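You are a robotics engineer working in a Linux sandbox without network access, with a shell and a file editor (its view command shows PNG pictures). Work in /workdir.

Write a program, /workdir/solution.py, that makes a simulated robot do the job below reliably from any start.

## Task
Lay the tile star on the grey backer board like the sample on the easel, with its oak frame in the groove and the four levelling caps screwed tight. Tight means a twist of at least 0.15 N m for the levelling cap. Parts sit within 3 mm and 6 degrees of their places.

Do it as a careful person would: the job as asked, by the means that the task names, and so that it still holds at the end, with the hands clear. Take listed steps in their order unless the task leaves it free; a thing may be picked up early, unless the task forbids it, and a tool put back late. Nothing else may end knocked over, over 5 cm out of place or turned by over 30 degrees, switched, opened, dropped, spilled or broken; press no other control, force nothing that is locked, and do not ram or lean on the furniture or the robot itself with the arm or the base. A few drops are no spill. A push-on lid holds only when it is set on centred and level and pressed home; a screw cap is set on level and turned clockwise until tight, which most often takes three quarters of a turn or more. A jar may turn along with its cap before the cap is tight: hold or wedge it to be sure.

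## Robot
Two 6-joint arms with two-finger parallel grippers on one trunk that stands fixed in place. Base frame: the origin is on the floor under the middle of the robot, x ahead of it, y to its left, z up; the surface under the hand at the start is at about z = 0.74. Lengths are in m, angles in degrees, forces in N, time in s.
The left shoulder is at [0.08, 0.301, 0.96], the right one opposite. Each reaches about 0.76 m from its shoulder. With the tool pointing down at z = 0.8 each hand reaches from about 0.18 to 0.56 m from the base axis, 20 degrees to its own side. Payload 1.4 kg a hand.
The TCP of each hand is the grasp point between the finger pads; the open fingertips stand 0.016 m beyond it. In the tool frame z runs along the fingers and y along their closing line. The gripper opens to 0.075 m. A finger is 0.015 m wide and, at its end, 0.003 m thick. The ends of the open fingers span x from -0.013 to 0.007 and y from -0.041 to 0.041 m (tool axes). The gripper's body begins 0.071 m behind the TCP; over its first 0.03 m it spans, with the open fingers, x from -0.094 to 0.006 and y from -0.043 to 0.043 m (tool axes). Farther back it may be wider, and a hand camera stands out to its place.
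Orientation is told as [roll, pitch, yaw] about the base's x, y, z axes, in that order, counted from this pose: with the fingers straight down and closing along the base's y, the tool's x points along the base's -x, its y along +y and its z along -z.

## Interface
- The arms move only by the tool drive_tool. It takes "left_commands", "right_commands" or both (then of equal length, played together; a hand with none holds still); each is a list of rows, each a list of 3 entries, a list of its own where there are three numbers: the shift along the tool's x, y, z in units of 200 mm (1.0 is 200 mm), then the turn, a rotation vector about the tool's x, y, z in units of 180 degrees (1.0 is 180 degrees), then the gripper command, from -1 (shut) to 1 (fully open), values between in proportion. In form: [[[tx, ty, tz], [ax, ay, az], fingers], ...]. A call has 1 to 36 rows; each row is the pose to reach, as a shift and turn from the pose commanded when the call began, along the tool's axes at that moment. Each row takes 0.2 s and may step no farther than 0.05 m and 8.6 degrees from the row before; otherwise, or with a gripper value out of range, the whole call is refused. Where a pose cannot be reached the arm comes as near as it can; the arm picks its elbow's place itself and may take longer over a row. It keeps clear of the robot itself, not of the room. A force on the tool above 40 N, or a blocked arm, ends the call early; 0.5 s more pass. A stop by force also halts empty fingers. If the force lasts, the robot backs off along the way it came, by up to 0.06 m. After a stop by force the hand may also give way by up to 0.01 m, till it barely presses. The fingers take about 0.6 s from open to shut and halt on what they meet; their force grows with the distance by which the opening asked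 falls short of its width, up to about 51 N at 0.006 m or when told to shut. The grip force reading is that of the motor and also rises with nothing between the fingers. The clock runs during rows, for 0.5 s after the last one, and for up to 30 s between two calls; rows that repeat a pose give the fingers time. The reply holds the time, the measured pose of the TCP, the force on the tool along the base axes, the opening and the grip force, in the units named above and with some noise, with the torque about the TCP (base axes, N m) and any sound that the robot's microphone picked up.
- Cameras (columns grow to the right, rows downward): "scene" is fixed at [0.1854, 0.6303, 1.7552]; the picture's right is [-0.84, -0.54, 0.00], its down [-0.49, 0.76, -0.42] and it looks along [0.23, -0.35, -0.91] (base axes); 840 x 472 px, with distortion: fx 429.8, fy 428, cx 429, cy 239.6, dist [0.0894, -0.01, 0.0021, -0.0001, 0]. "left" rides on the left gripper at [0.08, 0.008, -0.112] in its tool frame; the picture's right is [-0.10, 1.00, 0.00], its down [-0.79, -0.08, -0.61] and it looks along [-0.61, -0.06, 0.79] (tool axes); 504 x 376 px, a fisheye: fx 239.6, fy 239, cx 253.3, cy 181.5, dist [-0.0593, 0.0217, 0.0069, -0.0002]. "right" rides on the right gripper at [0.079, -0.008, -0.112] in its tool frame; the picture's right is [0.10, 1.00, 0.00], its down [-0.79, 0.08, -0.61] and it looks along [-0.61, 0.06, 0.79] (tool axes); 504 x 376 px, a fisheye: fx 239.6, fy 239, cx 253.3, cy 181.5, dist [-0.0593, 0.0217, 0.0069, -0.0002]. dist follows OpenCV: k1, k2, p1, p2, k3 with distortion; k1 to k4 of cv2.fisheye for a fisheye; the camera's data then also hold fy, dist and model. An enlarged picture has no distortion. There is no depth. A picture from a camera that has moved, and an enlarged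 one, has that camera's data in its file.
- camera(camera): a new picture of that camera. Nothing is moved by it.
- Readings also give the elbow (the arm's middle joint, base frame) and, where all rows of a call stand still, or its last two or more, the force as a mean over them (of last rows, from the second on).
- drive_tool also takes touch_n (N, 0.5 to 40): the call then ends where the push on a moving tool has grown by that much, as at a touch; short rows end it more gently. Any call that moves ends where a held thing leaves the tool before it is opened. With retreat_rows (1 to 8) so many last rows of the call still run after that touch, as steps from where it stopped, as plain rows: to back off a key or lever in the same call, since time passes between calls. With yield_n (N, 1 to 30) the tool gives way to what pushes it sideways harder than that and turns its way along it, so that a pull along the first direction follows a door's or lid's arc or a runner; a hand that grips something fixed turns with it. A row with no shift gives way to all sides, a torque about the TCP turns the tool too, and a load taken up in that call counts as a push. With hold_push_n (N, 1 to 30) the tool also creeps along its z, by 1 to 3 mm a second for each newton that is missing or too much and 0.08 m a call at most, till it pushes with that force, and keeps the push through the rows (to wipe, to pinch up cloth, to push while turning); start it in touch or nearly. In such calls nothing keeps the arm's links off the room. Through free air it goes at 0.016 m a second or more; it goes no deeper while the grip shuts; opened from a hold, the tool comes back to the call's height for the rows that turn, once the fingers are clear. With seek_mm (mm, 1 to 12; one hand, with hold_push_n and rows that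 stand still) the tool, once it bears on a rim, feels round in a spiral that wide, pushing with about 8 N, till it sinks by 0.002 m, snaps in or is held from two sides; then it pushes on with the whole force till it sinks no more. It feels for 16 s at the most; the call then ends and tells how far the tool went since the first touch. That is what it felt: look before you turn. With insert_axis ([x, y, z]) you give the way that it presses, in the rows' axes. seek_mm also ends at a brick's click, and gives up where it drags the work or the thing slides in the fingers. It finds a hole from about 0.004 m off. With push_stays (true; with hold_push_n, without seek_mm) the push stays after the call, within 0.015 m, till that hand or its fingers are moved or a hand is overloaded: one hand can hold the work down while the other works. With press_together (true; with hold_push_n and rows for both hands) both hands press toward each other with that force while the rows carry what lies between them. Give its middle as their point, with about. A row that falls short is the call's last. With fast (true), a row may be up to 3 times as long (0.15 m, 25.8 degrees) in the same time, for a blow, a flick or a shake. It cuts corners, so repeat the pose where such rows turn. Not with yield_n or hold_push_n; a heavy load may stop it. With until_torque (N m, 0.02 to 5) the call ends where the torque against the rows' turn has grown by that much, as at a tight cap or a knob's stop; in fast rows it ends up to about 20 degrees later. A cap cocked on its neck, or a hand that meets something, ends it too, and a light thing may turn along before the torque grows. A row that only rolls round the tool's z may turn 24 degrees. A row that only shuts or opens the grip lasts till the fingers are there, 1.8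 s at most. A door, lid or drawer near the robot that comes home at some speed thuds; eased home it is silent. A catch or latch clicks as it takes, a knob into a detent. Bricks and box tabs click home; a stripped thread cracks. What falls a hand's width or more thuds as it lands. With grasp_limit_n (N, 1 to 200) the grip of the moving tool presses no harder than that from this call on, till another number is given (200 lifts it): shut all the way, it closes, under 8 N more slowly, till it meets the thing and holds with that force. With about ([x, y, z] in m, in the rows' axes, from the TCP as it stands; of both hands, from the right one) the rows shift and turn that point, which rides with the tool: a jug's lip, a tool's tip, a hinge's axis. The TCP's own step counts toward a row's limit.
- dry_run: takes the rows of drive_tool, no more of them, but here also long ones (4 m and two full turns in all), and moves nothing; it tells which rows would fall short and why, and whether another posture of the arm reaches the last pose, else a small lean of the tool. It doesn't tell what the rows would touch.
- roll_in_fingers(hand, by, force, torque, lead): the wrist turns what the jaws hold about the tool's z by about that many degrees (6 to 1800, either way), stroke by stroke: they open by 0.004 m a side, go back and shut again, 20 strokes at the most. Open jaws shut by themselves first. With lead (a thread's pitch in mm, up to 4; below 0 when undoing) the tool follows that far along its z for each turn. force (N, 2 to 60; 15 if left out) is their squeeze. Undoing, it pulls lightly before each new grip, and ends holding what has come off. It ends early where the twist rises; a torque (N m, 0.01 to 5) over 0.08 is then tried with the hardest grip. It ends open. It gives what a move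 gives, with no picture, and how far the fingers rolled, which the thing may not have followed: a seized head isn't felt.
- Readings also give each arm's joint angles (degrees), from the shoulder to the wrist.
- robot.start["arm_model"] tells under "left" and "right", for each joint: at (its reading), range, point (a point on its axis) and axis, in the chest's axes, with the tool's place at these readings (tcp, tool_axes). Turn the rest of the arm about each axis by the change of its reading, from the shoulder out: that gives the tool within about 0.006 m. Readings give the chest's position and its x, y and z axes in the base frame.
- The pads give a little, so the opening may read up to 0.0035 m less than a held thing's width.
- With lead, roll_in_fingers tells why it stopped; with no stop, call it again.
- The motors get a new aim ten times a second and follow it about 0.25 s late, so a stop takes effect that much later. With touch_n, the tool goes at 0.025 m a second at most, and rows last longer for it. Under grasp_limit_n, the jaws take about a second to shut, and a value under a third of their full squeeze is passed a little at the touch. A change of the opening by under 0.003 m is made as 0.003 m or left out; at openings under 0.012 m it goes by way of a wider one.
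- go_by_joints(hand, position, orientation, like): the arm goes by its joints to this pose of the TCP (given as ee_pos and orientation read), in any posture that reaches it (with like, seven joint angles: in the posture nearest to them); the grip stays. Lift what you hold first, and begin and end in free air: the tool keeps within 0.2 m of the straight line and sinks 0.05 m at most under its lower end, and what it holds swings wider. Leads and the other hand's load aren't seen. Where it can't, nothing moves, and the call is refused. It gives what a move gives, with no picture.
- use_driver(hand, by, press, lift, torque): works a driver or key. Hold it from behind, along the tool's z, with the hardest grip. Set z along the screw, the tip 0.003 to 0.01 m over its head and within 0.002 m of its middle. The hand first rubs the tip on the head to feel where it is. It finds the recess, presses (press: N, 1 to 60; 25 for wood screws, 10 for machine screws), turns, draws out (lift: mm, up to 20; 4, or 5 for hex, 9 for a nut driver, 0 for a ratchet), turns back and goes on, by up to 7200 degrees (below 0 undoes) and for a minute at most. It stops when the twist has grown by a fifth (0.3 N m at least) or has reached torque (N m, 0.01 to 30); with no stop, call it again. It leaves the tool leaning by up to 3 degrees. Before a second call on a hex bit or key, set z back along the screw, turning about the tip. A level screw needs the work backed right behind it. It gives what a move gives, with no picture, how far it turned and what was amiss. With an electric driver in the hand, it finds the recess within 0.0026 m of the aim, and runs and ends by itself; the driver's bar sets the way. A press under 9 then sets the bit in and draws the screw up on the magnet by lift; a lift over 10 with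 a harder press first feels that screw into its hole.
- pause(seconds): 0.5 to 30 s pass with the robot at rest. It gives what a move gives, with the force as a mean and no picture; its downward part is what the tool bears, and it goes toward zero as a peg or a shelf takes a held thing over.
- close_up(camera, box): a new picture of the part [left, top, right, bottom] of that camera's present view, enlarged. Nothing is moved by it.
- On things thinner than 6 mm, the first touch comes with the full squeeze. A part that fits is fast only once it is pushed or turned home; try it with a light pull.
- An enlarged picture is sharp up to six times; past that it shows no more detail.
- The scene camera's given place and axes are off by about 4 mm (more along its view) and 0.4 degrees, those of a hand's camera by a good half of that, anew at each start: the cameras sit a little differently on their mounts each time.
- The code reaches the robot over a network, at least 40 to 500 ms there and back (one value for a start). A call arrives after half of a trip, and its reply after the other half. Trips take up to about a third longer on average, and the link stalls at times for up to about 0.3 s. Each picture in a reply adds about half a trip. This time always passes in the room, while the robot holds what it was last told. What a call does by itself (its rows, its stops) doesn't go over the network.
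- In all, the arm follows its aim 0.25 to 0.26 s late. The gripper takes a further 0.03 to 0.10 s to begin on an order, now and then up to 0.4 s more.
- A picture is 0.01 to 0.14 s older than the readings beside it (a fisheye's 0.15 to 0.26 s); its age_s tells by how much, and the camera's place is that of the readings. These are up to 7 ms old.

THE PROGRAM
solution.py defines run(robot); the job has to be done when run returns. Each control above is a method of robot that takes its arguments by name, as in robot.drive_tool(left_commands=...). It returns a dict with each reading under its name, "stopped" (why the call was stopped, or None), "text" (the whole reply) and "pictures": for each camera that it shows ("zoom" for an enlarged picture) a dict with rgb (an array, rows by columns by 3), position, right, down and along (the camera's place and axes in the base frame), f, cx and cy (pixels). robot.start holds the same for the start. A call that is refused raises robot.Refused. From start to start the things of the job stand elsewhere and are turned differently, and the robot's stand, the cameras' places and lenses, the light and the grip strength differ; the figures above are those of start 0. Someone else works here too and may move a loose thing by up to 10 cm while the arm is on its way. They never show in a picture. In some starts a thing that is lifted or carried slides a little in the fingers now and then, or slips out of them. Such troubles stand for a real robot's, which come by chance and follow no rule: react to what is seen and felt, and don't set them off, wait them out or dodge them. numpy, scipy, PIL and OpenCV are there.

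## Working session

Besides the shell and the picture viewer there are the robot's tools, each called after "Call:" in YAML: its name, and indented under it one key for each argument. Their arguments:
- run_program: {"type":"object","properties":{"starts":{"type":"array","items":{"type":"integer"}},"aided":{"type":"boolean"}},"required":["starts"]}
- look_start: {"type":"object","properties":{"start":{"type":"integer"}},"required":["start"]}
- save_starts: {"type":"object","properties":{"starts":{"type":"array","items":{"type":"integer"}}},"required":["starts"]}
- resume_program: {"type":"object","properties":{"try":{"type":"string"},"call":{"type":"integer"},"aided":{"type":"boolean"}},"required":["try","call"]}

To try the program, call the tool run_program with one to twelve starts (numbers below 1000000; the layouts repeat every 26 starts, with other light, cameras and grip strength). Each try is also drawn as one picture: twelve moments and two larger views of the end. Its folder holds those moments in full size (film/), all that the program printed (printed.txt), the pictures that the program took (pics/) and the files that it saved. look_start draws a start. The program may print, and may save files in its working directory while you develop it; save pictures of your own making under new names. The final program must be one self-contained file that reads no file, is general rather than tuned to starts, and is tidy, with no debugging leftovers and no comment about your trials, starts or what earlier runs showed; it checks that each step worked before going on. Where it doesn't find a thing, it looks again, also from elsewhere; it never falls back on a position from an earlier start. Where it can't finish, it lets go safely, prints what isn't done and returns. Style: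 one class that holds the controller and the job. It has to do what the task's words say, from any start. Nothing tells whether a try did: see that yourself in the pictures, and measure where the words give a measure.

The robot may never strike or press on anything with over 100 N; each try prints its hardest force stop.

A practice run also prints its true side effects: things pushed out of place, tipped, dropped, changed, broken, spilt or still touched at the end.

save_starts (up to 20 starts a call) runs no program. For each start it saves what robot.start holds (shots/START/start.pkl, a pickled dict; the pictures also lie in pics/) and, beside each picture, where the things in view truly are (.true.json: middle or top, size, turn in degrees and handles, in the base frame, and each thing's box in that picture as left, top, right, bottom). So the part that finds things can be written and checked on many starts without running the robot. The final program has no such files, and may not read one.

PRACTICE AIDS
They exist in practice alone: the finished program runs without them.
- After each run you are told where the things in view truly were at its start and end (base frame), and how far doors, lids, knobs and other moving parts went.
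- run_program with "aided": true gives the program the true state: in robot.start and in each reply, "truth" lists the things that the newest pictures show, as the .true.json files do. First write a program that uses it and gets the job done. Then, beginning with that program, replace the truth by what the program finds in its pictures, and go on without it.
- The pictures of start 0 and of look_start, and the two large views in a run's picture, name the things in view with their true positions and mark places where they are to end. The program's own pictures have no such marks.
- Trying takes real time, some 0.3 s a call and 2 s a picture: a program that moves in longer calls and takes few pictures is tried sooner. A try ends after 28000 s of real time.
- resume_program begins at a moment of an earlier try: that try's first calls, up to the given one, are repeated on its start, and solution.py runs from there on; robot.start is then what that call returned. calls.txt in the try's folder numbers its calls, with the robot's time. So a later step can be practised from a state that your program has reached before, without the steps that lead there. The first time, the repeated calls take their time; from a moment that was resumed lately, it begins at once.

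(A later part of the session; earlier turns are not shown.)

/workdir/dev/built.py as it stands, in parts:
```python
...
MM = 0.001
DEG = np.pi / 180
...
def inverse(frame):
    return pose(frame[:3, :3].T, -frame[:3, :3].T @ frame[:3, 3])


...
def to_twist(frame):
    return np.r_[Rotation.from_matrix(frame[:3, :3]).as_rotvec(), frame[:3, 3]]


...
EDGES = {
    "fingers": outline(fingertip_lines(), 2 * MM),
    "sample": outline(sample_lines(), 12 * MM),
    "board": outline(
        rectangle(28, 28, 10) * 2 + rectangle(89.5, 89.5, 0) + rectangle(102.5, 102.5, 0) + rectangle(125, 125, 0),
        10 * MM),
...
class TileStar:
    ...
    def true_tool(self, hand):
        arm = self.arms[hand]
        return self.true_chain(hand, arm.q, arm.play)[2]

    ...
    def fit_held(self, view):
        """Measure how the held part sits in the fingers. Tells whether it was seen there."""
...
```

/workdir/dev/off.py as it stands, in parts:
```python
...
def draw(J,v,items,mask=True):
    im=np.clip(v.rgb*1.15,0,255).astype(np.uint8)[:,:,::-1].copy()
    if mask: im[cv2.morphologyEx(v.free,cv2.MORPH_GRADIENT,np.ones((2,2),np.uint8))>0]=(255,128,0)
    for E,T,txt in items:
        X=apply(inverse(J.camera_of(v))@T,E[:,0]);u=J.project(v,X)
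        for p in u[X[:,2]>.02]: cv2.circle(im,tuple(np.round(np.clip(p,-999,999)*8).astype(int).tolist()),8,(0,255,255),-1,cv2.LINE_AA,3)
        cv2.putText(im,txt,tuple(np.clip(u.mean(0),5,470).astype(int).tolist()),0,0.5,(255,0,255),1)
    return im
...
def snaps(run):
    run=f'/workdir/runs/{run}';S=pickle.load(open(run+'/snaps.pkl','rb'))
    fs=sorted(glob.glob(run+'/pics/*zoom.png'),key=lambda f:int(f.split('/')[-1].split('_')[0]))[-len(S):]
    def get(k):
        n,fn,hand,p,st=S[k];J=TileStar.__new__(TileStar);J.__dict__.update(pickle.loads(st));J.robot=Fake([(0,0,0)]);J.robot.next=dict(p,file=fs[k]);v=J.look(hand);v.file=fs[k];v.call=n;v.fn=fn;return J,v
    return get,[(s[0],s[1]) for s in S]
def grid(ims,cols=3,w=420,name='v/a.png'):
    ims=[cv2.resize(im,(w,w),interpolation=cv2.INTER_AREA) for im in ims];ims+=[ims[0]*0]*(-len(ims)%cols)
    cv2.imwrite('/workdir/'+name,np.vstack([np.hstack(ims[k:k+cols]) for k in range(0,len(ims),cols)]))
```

```bash
cd /workdir && cat > t18.py <<'EOF'
from dev.off import *
np.set_printoptions(precision=2)
get,I=snaps('014_start12');ims=[]
for k,(n,fn) in enumerate(I):
    if n in(111,115,119,124,161,166):
        J,v=get(k);a=J.arms[v.hand];it=[(EDGES['board'],J.board,'')]
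        if a.held: H=a.held.pose;J.fit_held(v);print(n,to_twist(inverse(H)@a.held.pose)/np.repeat([DEG,MM],3),to_twist(inverse(J.board@J.slots[0].frame)@J.true_tool(v.hand)@a.held.pose)/np.repeat([DEG,MM],3));it.append((EDGES[a.held.part.kind],J.true_tool(v.hand)@a.held.pose,''))
        ims.append(draw(J,v,it))
grid(ims)
EOF
python3 t18.py
```

```text
111 [-0.24 -0.05 -0.19  0.11 -0.1  -0.03] [ 3.85  0.46 -0.05  2.48  0.4  26.65]
115 [-0.28 -0.03  0.05 -0.04  0.06 -0.  ] [ 3.75  0.85  0.19  2.51  0.24 26.3 ]
119 [-0.19  0.05  0.04 -0.01  0.03 -0.  ] [ 4.16  0.86  0.16  2.55  0.96 24.55]
161 [-0.32 -0.15 -0.51 -0.61  2.14 -0.56] [ -1.19   0.71 -90.32   2.1  -65.85  24.09]
```

View /workdir/v/a.png

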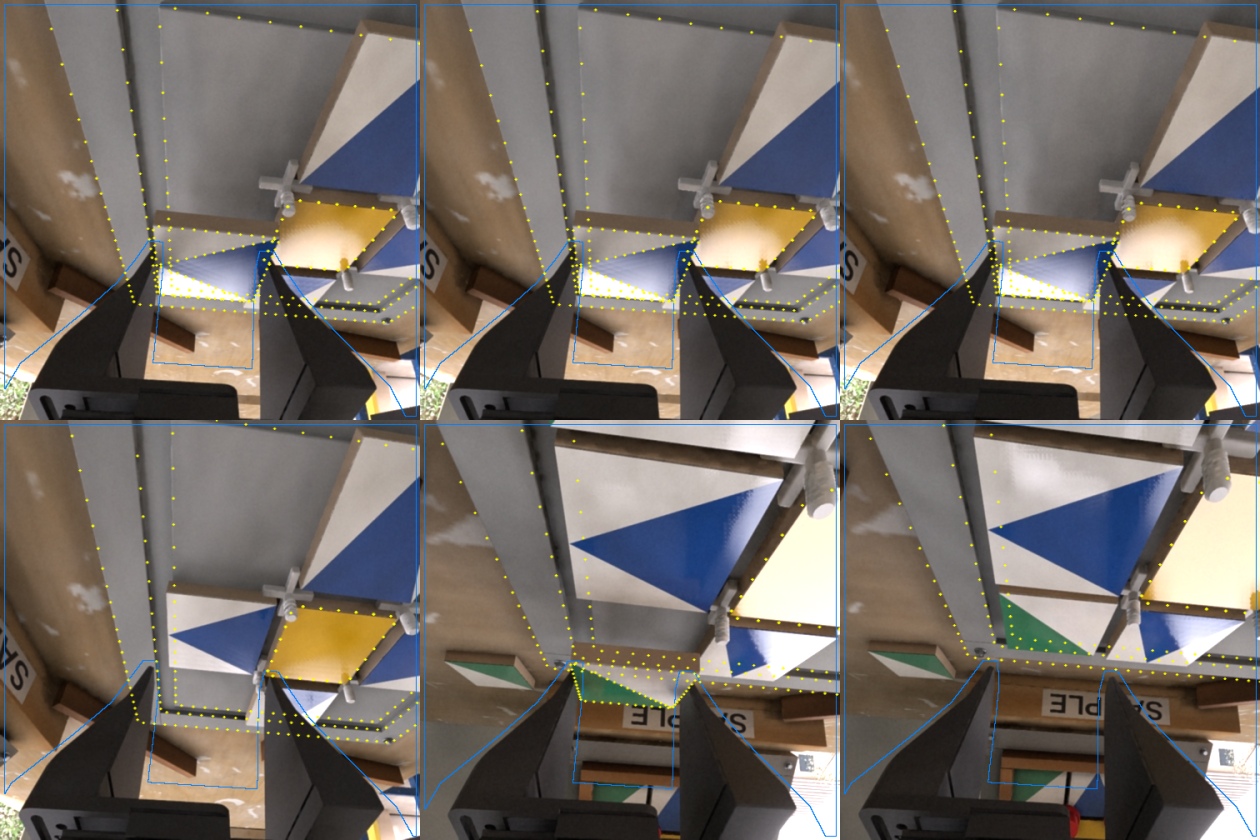

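```bash
cd /workdir && wc -l src/*.py dev/*.py && cat build.sh
```

```text
   202 src/a_head.py
   126 src/b_shapes.py
   382 src/c_see.py
   143 src/d_move.py
   178 src/e_plan.py
    55 src/f_start.py
   113 src/g_hold.py
  1199 dev/built.py
    42 dev/e1.py
    31 dev/e2.py
    17 dev/e3.py
    28 dev/e4.py
    13 dev/e5.py
    24 dev/e6.py
     4 dev/e7.py
    26 dev/e8.py
    11 dev/e9.py
    26 dev/ecommon.py
    53 dev/kin.py
    72 dev/off.py
    16 dev/plot.py
    15 dev/tools.py
    39 dev/wrap.py
  2815 total
#!/bin/bash
# build.sh [experiment]: final program, or program + dev wrapper + experiment
cd /workdir
if [ -z "$1" ]; then cat src/[a-z]_*.py > solution.py; else cat src/[a-y]_*.py dev/wrap.py "$@" > solution.py; fi
python3 -m py_compile solution.py
```

```bash
cd /workdir && cat src/a_head.py src/b_shapes.py
```

```text
"""Lay the tile star on the backer board, frame it and screw on the levelling caps.

Lengths are in metres and angles in radians. Poses are 4 x 4 matrices in the base frame.
A part's own frame has its origin under its middle; the board's lies on top of its bed.
"""
from itertools import product
from types import SimpleNamespace

import cv2
import numpy as np
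from scipy.spatial.transform import Rotation

MM = 0.001
DEG = np.pi / 180
UP = np.array([0.0, 0.0, 1.0])

# The arms and their cameras.
SIDE = {"left": 1, "right": -1}
DOWN = np.diag([-1.0, 1.0, -1.0])
UPPER_ARM = 0.264
FOREARM = np.array([0.245, 0.0, 0.06])
WRIST = 0.074
HAND = np.array([-0.044, 0.0, -0.1663])
JOINT_LOW = np.array([-148, -88, 2, -88, -88, -118]) * DEG
JOINT_HIGH = np.array([148, 118, 175, 88, 88, 118]) * DEG
OPEN = 75 * MM
TIP = 15.5 * MM
WIDE_VIEW = [100, 0, 405, 250]
FINGER_VIEW = [170, 100, 336, 266]
NEAR_VIEW = [130, 20, 375, 265]

# The board and the parts.
TABLE = 0.74
BED_HEIGHT = 17 * MM
PITCH = 61 * MM
SAMPLE_HEIGHT = 0.157
SAMPLE_TILT = 60 * DEG
SIZE = {
    "blue": np.array([56, 56, 10]) * MM,
    "green": np.array([56, 56, 10]) * MM,
    "strip": np.array([191, 12, 24]) * MM,
    "cap": np.array([33, 33, 22]) * MM,
}
GRIP_HEIGHT = {"blue": 3 * MM, "green": 3 * MM, "strip": 17 * MM, "cap": 11 * MM}
OPENING = {"blue": OPEN, "green": OPEN, "strip": 34 * MM, "cap": 50 * MM}
STRIP_TILTS = np.array([5, 8, 11, 14, 17, 20]) * DEG
HOVER = 35 * MM
GOOD_FIT = {"blue": 0.75, "green": 0.75, "strip": 0.6, "cap": 0.55}


def rx(angle):
    c, s = np.cos(angle), np.sin(angle)
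    return np.array([[1, 0, 0], [0, c, -s], [0, s, c]])


def ry(angle):
    c, s = np.cos(angle), np.sin(angle)
    return np.array([[c, 0, s], [0, 1, 0], [-s, 0, c]])


def rz(angle):
    c, s = np.cos(angle), np.sin(angle)
    return np.array([[c, -s, 0], [s, c, 0], [0, 0, 1]])


def pose(turn=np.eye(3), place=(0, 0, 0)):
    result = np.eye(4)
    result[:3, :3], result[:3, 3] = turn, place
    return result


def shift(x=0.0, y=0.0, z=0.0):
    return pose(place=(x, y, z))


def turned(turn, pivot):
    """A turn about a point."""
    return pose(turn, pivot - turn @ pivot)


def flat(place, z, yaw):
    """A level pose."""
    return pose(rz(yaw), (place[0], place[1], z))


def inverse(frame):
    return pose(frame[:3, :3].T, -frame[:3, :3].T @ frame[:3, 3])


def apply(frame, points):
    return np.asarray(points) @ frame[:3, :3].T + frame[:3, 3]


def yaw_of(frame):
    return np.arctan2(frame[1, 0], frame[0, 0])


def from_twist(twist):
    """The pose of a rotation vector and a shift."""
    return pose(cv2.Rodrigues(np.asarray(twist[:3], float))[0], twist[3:])


def to_twist(frame):
    return np.r_[Rotation.from_matrix(frame[:3, :3]).as_rotvec(), frame[:3, 3]]


def unit(vectors):
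    return vectors / (np.linalg.norm(vectors, axis=-1, keepdims=True) + 1e-12)


def arm_chain(hand, q):
    """The joints' points and axes, and the tool's pose, at the joint angles q."""
    base = np.array([0.06, 0.3 * SIDE[hand], 0.96])
    swing = rz(q[0])
    shoulder = base + swing[:, 0] * 0.02
    elbow = shoulder + swing @ ry(q[1])[:, 2] * UPPER_ARM
    wrist = elbow + swing @ ry(q[1] + q[2] - np.pi / 2) @ FOREARM
    pitched = swing @ ry(q[1] + q[2] + q[3] - np.pi)
    centre = wrist - pitched[:, 2] * WRIST
    spun = pitched @ rx(q[4]) @ rz(q[5])
    points = np.array([base, shoulder, elbow, wrist, centre, centre])
    axes = np.array([UP, swing[:, 1], swing[:, 1], swing[:, 1], pitched[:, 0], spun[:, 2]])
    return points, axes, pose(spun @ DOWN, centre + spun @ HAND)


def arm_joints(hand, tool):
    """The joint angles for a tool pose; beyond reach, those of the stretched arm. Also the reach to spare."""
    spun = tool[:3, :3] @ DOWN
    centre = tool[:3, 3] - spun @ HAND - [0.06, 0.3 * SIDE[hand], 0.96]
    swing = np.arctan2(centre[1], centre[0])
    spun = rz(-swing) @ spun
    roll, pitch = -np.arcsin(np.clip(spun[1, 2], -1, 1)), np.arctan2(spun[0, 2], spun[2, 2])
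    rest = rx(-roll) @ ry(-pitch) @ spun
    out = np.hypot(centre[0], centre[1]) - 0.02 + WRIST * np.sin(pitch)
    up = centre[2] + WRIST * np.cos(pitch)
    fore, span = np.hypot(FOREARM[0], FOREARM[2]), np.hypot(out, up)
    bend = np.arccos(np.clip((span**2 - UPPER_ARM**2 - fore**2) / (2 * UPPER_ARM * fore), -1, 1))
    lift = np.arctan2(out, up) - np.arctan2(fore * np.sin(bend), UPPER_ARM + fore * np.cos(bend))
    elbow = bend + np.arctan2(FOREARM[2], FOREARM[0])
    q = [swing, lift, elbow, pitch + np.pi - lift - elbow, roll, np.arctan2(rest[1, 0], rest[0, 0])]
    return np.array(q), UPPER_ARM + fore - span


def outline(lines, spacing, fewest=1):
    """Points along edges. A line is (start, end, normal, normal), with the normals of its two faces."""
    rows = []
    for start, end, first, second in lines:
        start, end = np.array(start) * MM, np.array(end) * MM
        count = max(fewest, round(np.linalg.norm(end - start) / spacing))
        for part in (np.arange(count) + 0.5) / count:
            rows.append([start + (end - start) * part, unit(end - start), first, second])
    return np.array(rows, float)


def rectangle(x, y, z, foot=False):
    """The edges of a level rectangle with the half sides x and y (mm): a box's top, or its foot."""
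    corners = [(x, -y, z), (x, y, z), (-x, y, z), (-x, -y, z)]
    normals = [rz(k * np.pi / 2)[:, 0] for k in range(4)]
    return [(corners[k], corners[(k + 1) % 4], normals[k], normals[k] if foot else UP) for k in range(4)]


def circle(radius, z, count, foot=False):
    lines = []
    for angle in np.arange(count) * 2 * np.pi / count:
        out, along = rz(angle)[:, 0], rz(angle)[:, 1]
        point = out * radius + UP * z
        lines.append((point - along, point + along, out, out if foot else UP))
    return lines


def fingertip_lines():
    """The outlines of the open fingertips as the hand's camera sees them."""
    corners = np.array([(6.1, 47.3, -20), (6.1, 43.4, -2), (6.1, 40.4, 15.5), (6.1, 37.5, 15.5), (-5, 37.5, 15.5),
                        (-18.5, 37.5, 0), (-28.4, 37.5, -16)])
    return [(start * [1, side, 1], end * [1, side, 1], -UP, -UP)
            for side in (1, -1) for start, end in zip(corners, corners[1:])]


def strip_lines(x=95.4, y=5.9, z=24):
    uprights = [((a * x, b * y, 0), (a * x, b * y, z), (a, 0, 0), (0, b, 0)) for a, b in product((1, -1), repeat=2)]
    return rectangle(x, y, z) + rectangle(x, y, 0, foot=True) + uprights


def sample_lines():
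    """The edges of the finished star."""
    lines = rectangle(125, 125, 0) + rectangle(102, 102, 19) + rectangle(90, 90, 19)
    pattern = [((38, 25.5, 10), (89, 0, 10)), ((38, -25.5, 10), (89, 0, 10)), ((33, 89, 10), (89, 33, 10))]
    return lines + [(rz(k * np.pi / 2) @ start, rz(k * np.pi / 2) @ end, UP, UP)
                    for k in range(4) for start, end in pattern] * 2


EDGES = {
    "fingers": outline(fingertip_lines(), 2 * MM),
    "sample": outline(sample_lines(), 12 * MM),
    "board": outline(
        rectangle(28, 28, 10) * 2 + rectangle(89.5, 89.5, 0) + rectangle(102.5, 102.5, 0) + rectangle(125, 125, 0),
        10 * MM),
    "blue": outline(rectangle(28, 28, 10) + [((-28, s, 10), (28, 0, 10), UP, UP) for s in (-28, 28)], 5 * MM),
    "green": outline(rectangle(28, 28, 10) + [((-28, 28, 10), (28, -28, 10), UP, UP)], 5 * MM),
    "strip": outline(strip_lines(), 6 * MM, 6),
    "cap": outline(circle(12.5, 22, 28) + circle(3.25, 22, 10) + circle(16.3, 0.5, 28, foot=True), 4 * MM),
}


def block(frame, low, high):
    """A solid box between two corners given in a frame, as (pose of its middle, half sides)."""
    low, high = np.array(low, float), np.array(high, float)
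    return frame @ shift(*(low + high) / 2), (high - low) / 2


def part_block(kind, frame):
    size = SIZE[kind]
    return block(frame, size * [-0.5, -0.5, 0], size * [0.5, 0.5, 1])


def hidden(points, eye, blocks):
    """Which points lie behind one of the blocks, seen from the eye."""
    result = np.zeros(len(points), bool)
    for frame, half in blocks:
        into = inverse(frame)
        start = apply(into, points)
        ray = apply(into, eye) - start + 1e-9
        first, second = (-half - start) / ray, (half - start) / ray
        enter, leave = np.minimum(first, second).max(1), np.maximum(first, second).min(1)
        result |= (leave > np.maximum(enter, 0.02)) & (enter < 1)
    return result


def gaps(points, blocks):
    """How far each point lies outside the nearest of the blocks."""
    if not len(blocks) or not len(points):
        return np.ones(len(points))
    frames, halves = np.array([frame for frame, _ in blocks]), np.array([half for _, half in blocks])
    out = np.abs((points - frames[:, None, :3, 3]) @ frames[:, :3, :3]) - halves[:, None]
    return (np.linalg.norm(np.maximum(out, 0), axis=2) + np.minimum(out.max(2), 0)).min(0)


def shell(low, high, spacing):
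    """Points on the faces of a box."""
    axes = [np.linspace(a, b, int((b - a) / spacing) + 2) for a, b in zip(low, high)]
    points = np.array(list(product(*axes)))
    return points[np.any((points == low) | (points == high), axis=1)]


# Sections of a finger: the tool's z, the x of its sloping back, and its thickness.
FINGER = np.array([(-75, -94, 28), (-62, -94, 28), (-40, -58, 18), (-20, -33, 10), (0, -19, 5.7), (TIP / MM, -5, 3)]) * MM


def finger_hulls(opening):
    """The corners of the convex pieces that make up the fingers, in the tool's frame."""
    return np.array([[(x, side * (opening / 2 + y), z) for z, back, thick in FINGER[k:k + 2]
                      for x in (6.5 * MM, back) for y in (0, thick)]
                     for side, k in product((1, -1), range(len(FINGER) - 1))])


def finger_points():
    """Points on both shut fingers, and the side to which each opens."""
    rows = []
    for z in TIP - np.r_[0:24:4, 24:80:9] * MM:
        back, thick = (np.interp(z, FINGER[:, 0], FINGER[:, k]) for k in (1, 2))
        rows += [(x, side * y, z, side) for x in np.linspace(back, 6.2 * MM, 4 + int(-back / 0.012))
                 for y in (0, thick) for side in (1, -1)]
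    return np.array(rows)


FINGER_POINTS = finger_points()
PALM_POINTS = shell((-0.094, -0.046, -0.13), (0.008, 0.046, -0.064), 0.018)
CAMERA_POINTS = shell((-0.021, -0.021, -0.04), (0.021, 0.021, 0.002), 0.012)
PART_POINTS = {kind: shell(size * [-0.5, -0.5, 0], size * [0.5, 0.5, 1], 0.011) for kind, size in SIZE.items()}
PART_POINTS["cap"] = np.array([point for point, *_ in circle(16.5, 0, 12) + circle(12.5, 22, 12)]) * MM
SLOT = {
    "blue": shift(PITCH),
    "green": shift(PITCH, PITCH),
    "strip": shift(96 * MM, 6.25 * MM, -5 * MM) @ pose(rz(np.pi / 2)),
    "cap": shift(PITCH / 2, PITCH / 2, 10 * MM),
}


def gravity_torques(points, axes, tool):
    """A rough measure of the load on each joint, in N m."""
    centres = np.array([(points[1] + points[2]) / 2, (points[2] + points[3]) / 2, (points[3] + points[4]) / 2,
                        points[4], apply(tool, [-0.04, 0, -0.09])])
    weights = -9.81 * np.array([1.5, 1.0, 0.45, 0.4, 0.6])
    arms = centres[None] - points[:, None]
    moments = (arms[..., 1] * axes[:, :1] - arms[..., 0] * axes[:, 1:2]) * weights
    return (moments * (np.arange(1, 6) >= np.arange(6)[:, None])).sum(1)


# What calibration finds for each arm: joint offsets, the camera mount's twist, sag under load,
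# play in the base joint and the shift of the arm's base.
OFFSET, MOUNT, SAG, PLAY, BASE = slice(0, 6), slice(6, 12), slice(12, 18), 18, slice(19, 22)
ERROR_USUAL = np.r_[np.array([0, -1.8, 1.7, 1, 0, 0]) * DEG, np.zeros(6),
                    np.array([0, 0.11, -0.18, 0.89, 1.8, 0]) * DEG, 0.14 * DEG, np.array([8, 0, 0]) * MM]
ERROR_SPREAD = np.r_[np.array([0.5, 0.8, 0.8, 3, 2, 3]) * DEG, [0.3 * DEG] * 3, [3 * MM] * 3,
                     np.array([0.01, 0.04, 0.08, 0.15, 0.3, 0.1]) * DEG, 0.03 * DEG, np.array([12, 4, 8]) * MM]
STIFFNESS = np.array([80, 80, 80, 20, 10, 10])
FRICTION = np.array([0.17, 0.5, 0.3, 0.25, 0.25, 0.25]) * DEG

# Views of the table: bearing (degrees, outward), radius, height and lean (degrees) of the tool.
SURVEY = [(-25, 0.31, 0.97, -2), (-18, 0.48, 0.93, 22), (10, 0.48, 0.93, 22), (38, 0.48, 0.93, 22), (25, 0.31, 0.97, -2)]


class Setback(Exception):
    """A step did not work and has to be planned anew."""


class Unfinished(Exception):
    """The job cannot go on."""


class TileStar:
    """Sees, plans and moves, and with that lays the tile star."""

    def __init__(self, robot):
        self.robot = robot
        self.arms = {}
        for hand in SIDE:
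            tool = self.tool_reading(robot.start, hand)
            self.arms[hand] = SimpleNamespace(
                mount=inverse(tool) @ self.camera_reading(robot.start["pictures"][hand]),
                error=ERROR_USUAL.copy(), usual=ERROR_USUAL.copy(), spread=ERROR_SPREAD.copy(),
                q=arm_joints(hand, tool)[0], aim=tool, in_sync=False, friction=FRICTION.copy(), play=0.0, opening=OPEN, grip=1.0, held=None)
        self.sightings = []
        self.board = None
        self.easel = None
        self.parts = []
        self.slots = [SimpleNamespace(kind=kind, quarter=quarter, frame=pose(rz(quarter * np.pi / 2)) @ frame, part=None)
                      for kind, frame in SLOT.items() for quarter in range(4)]
```

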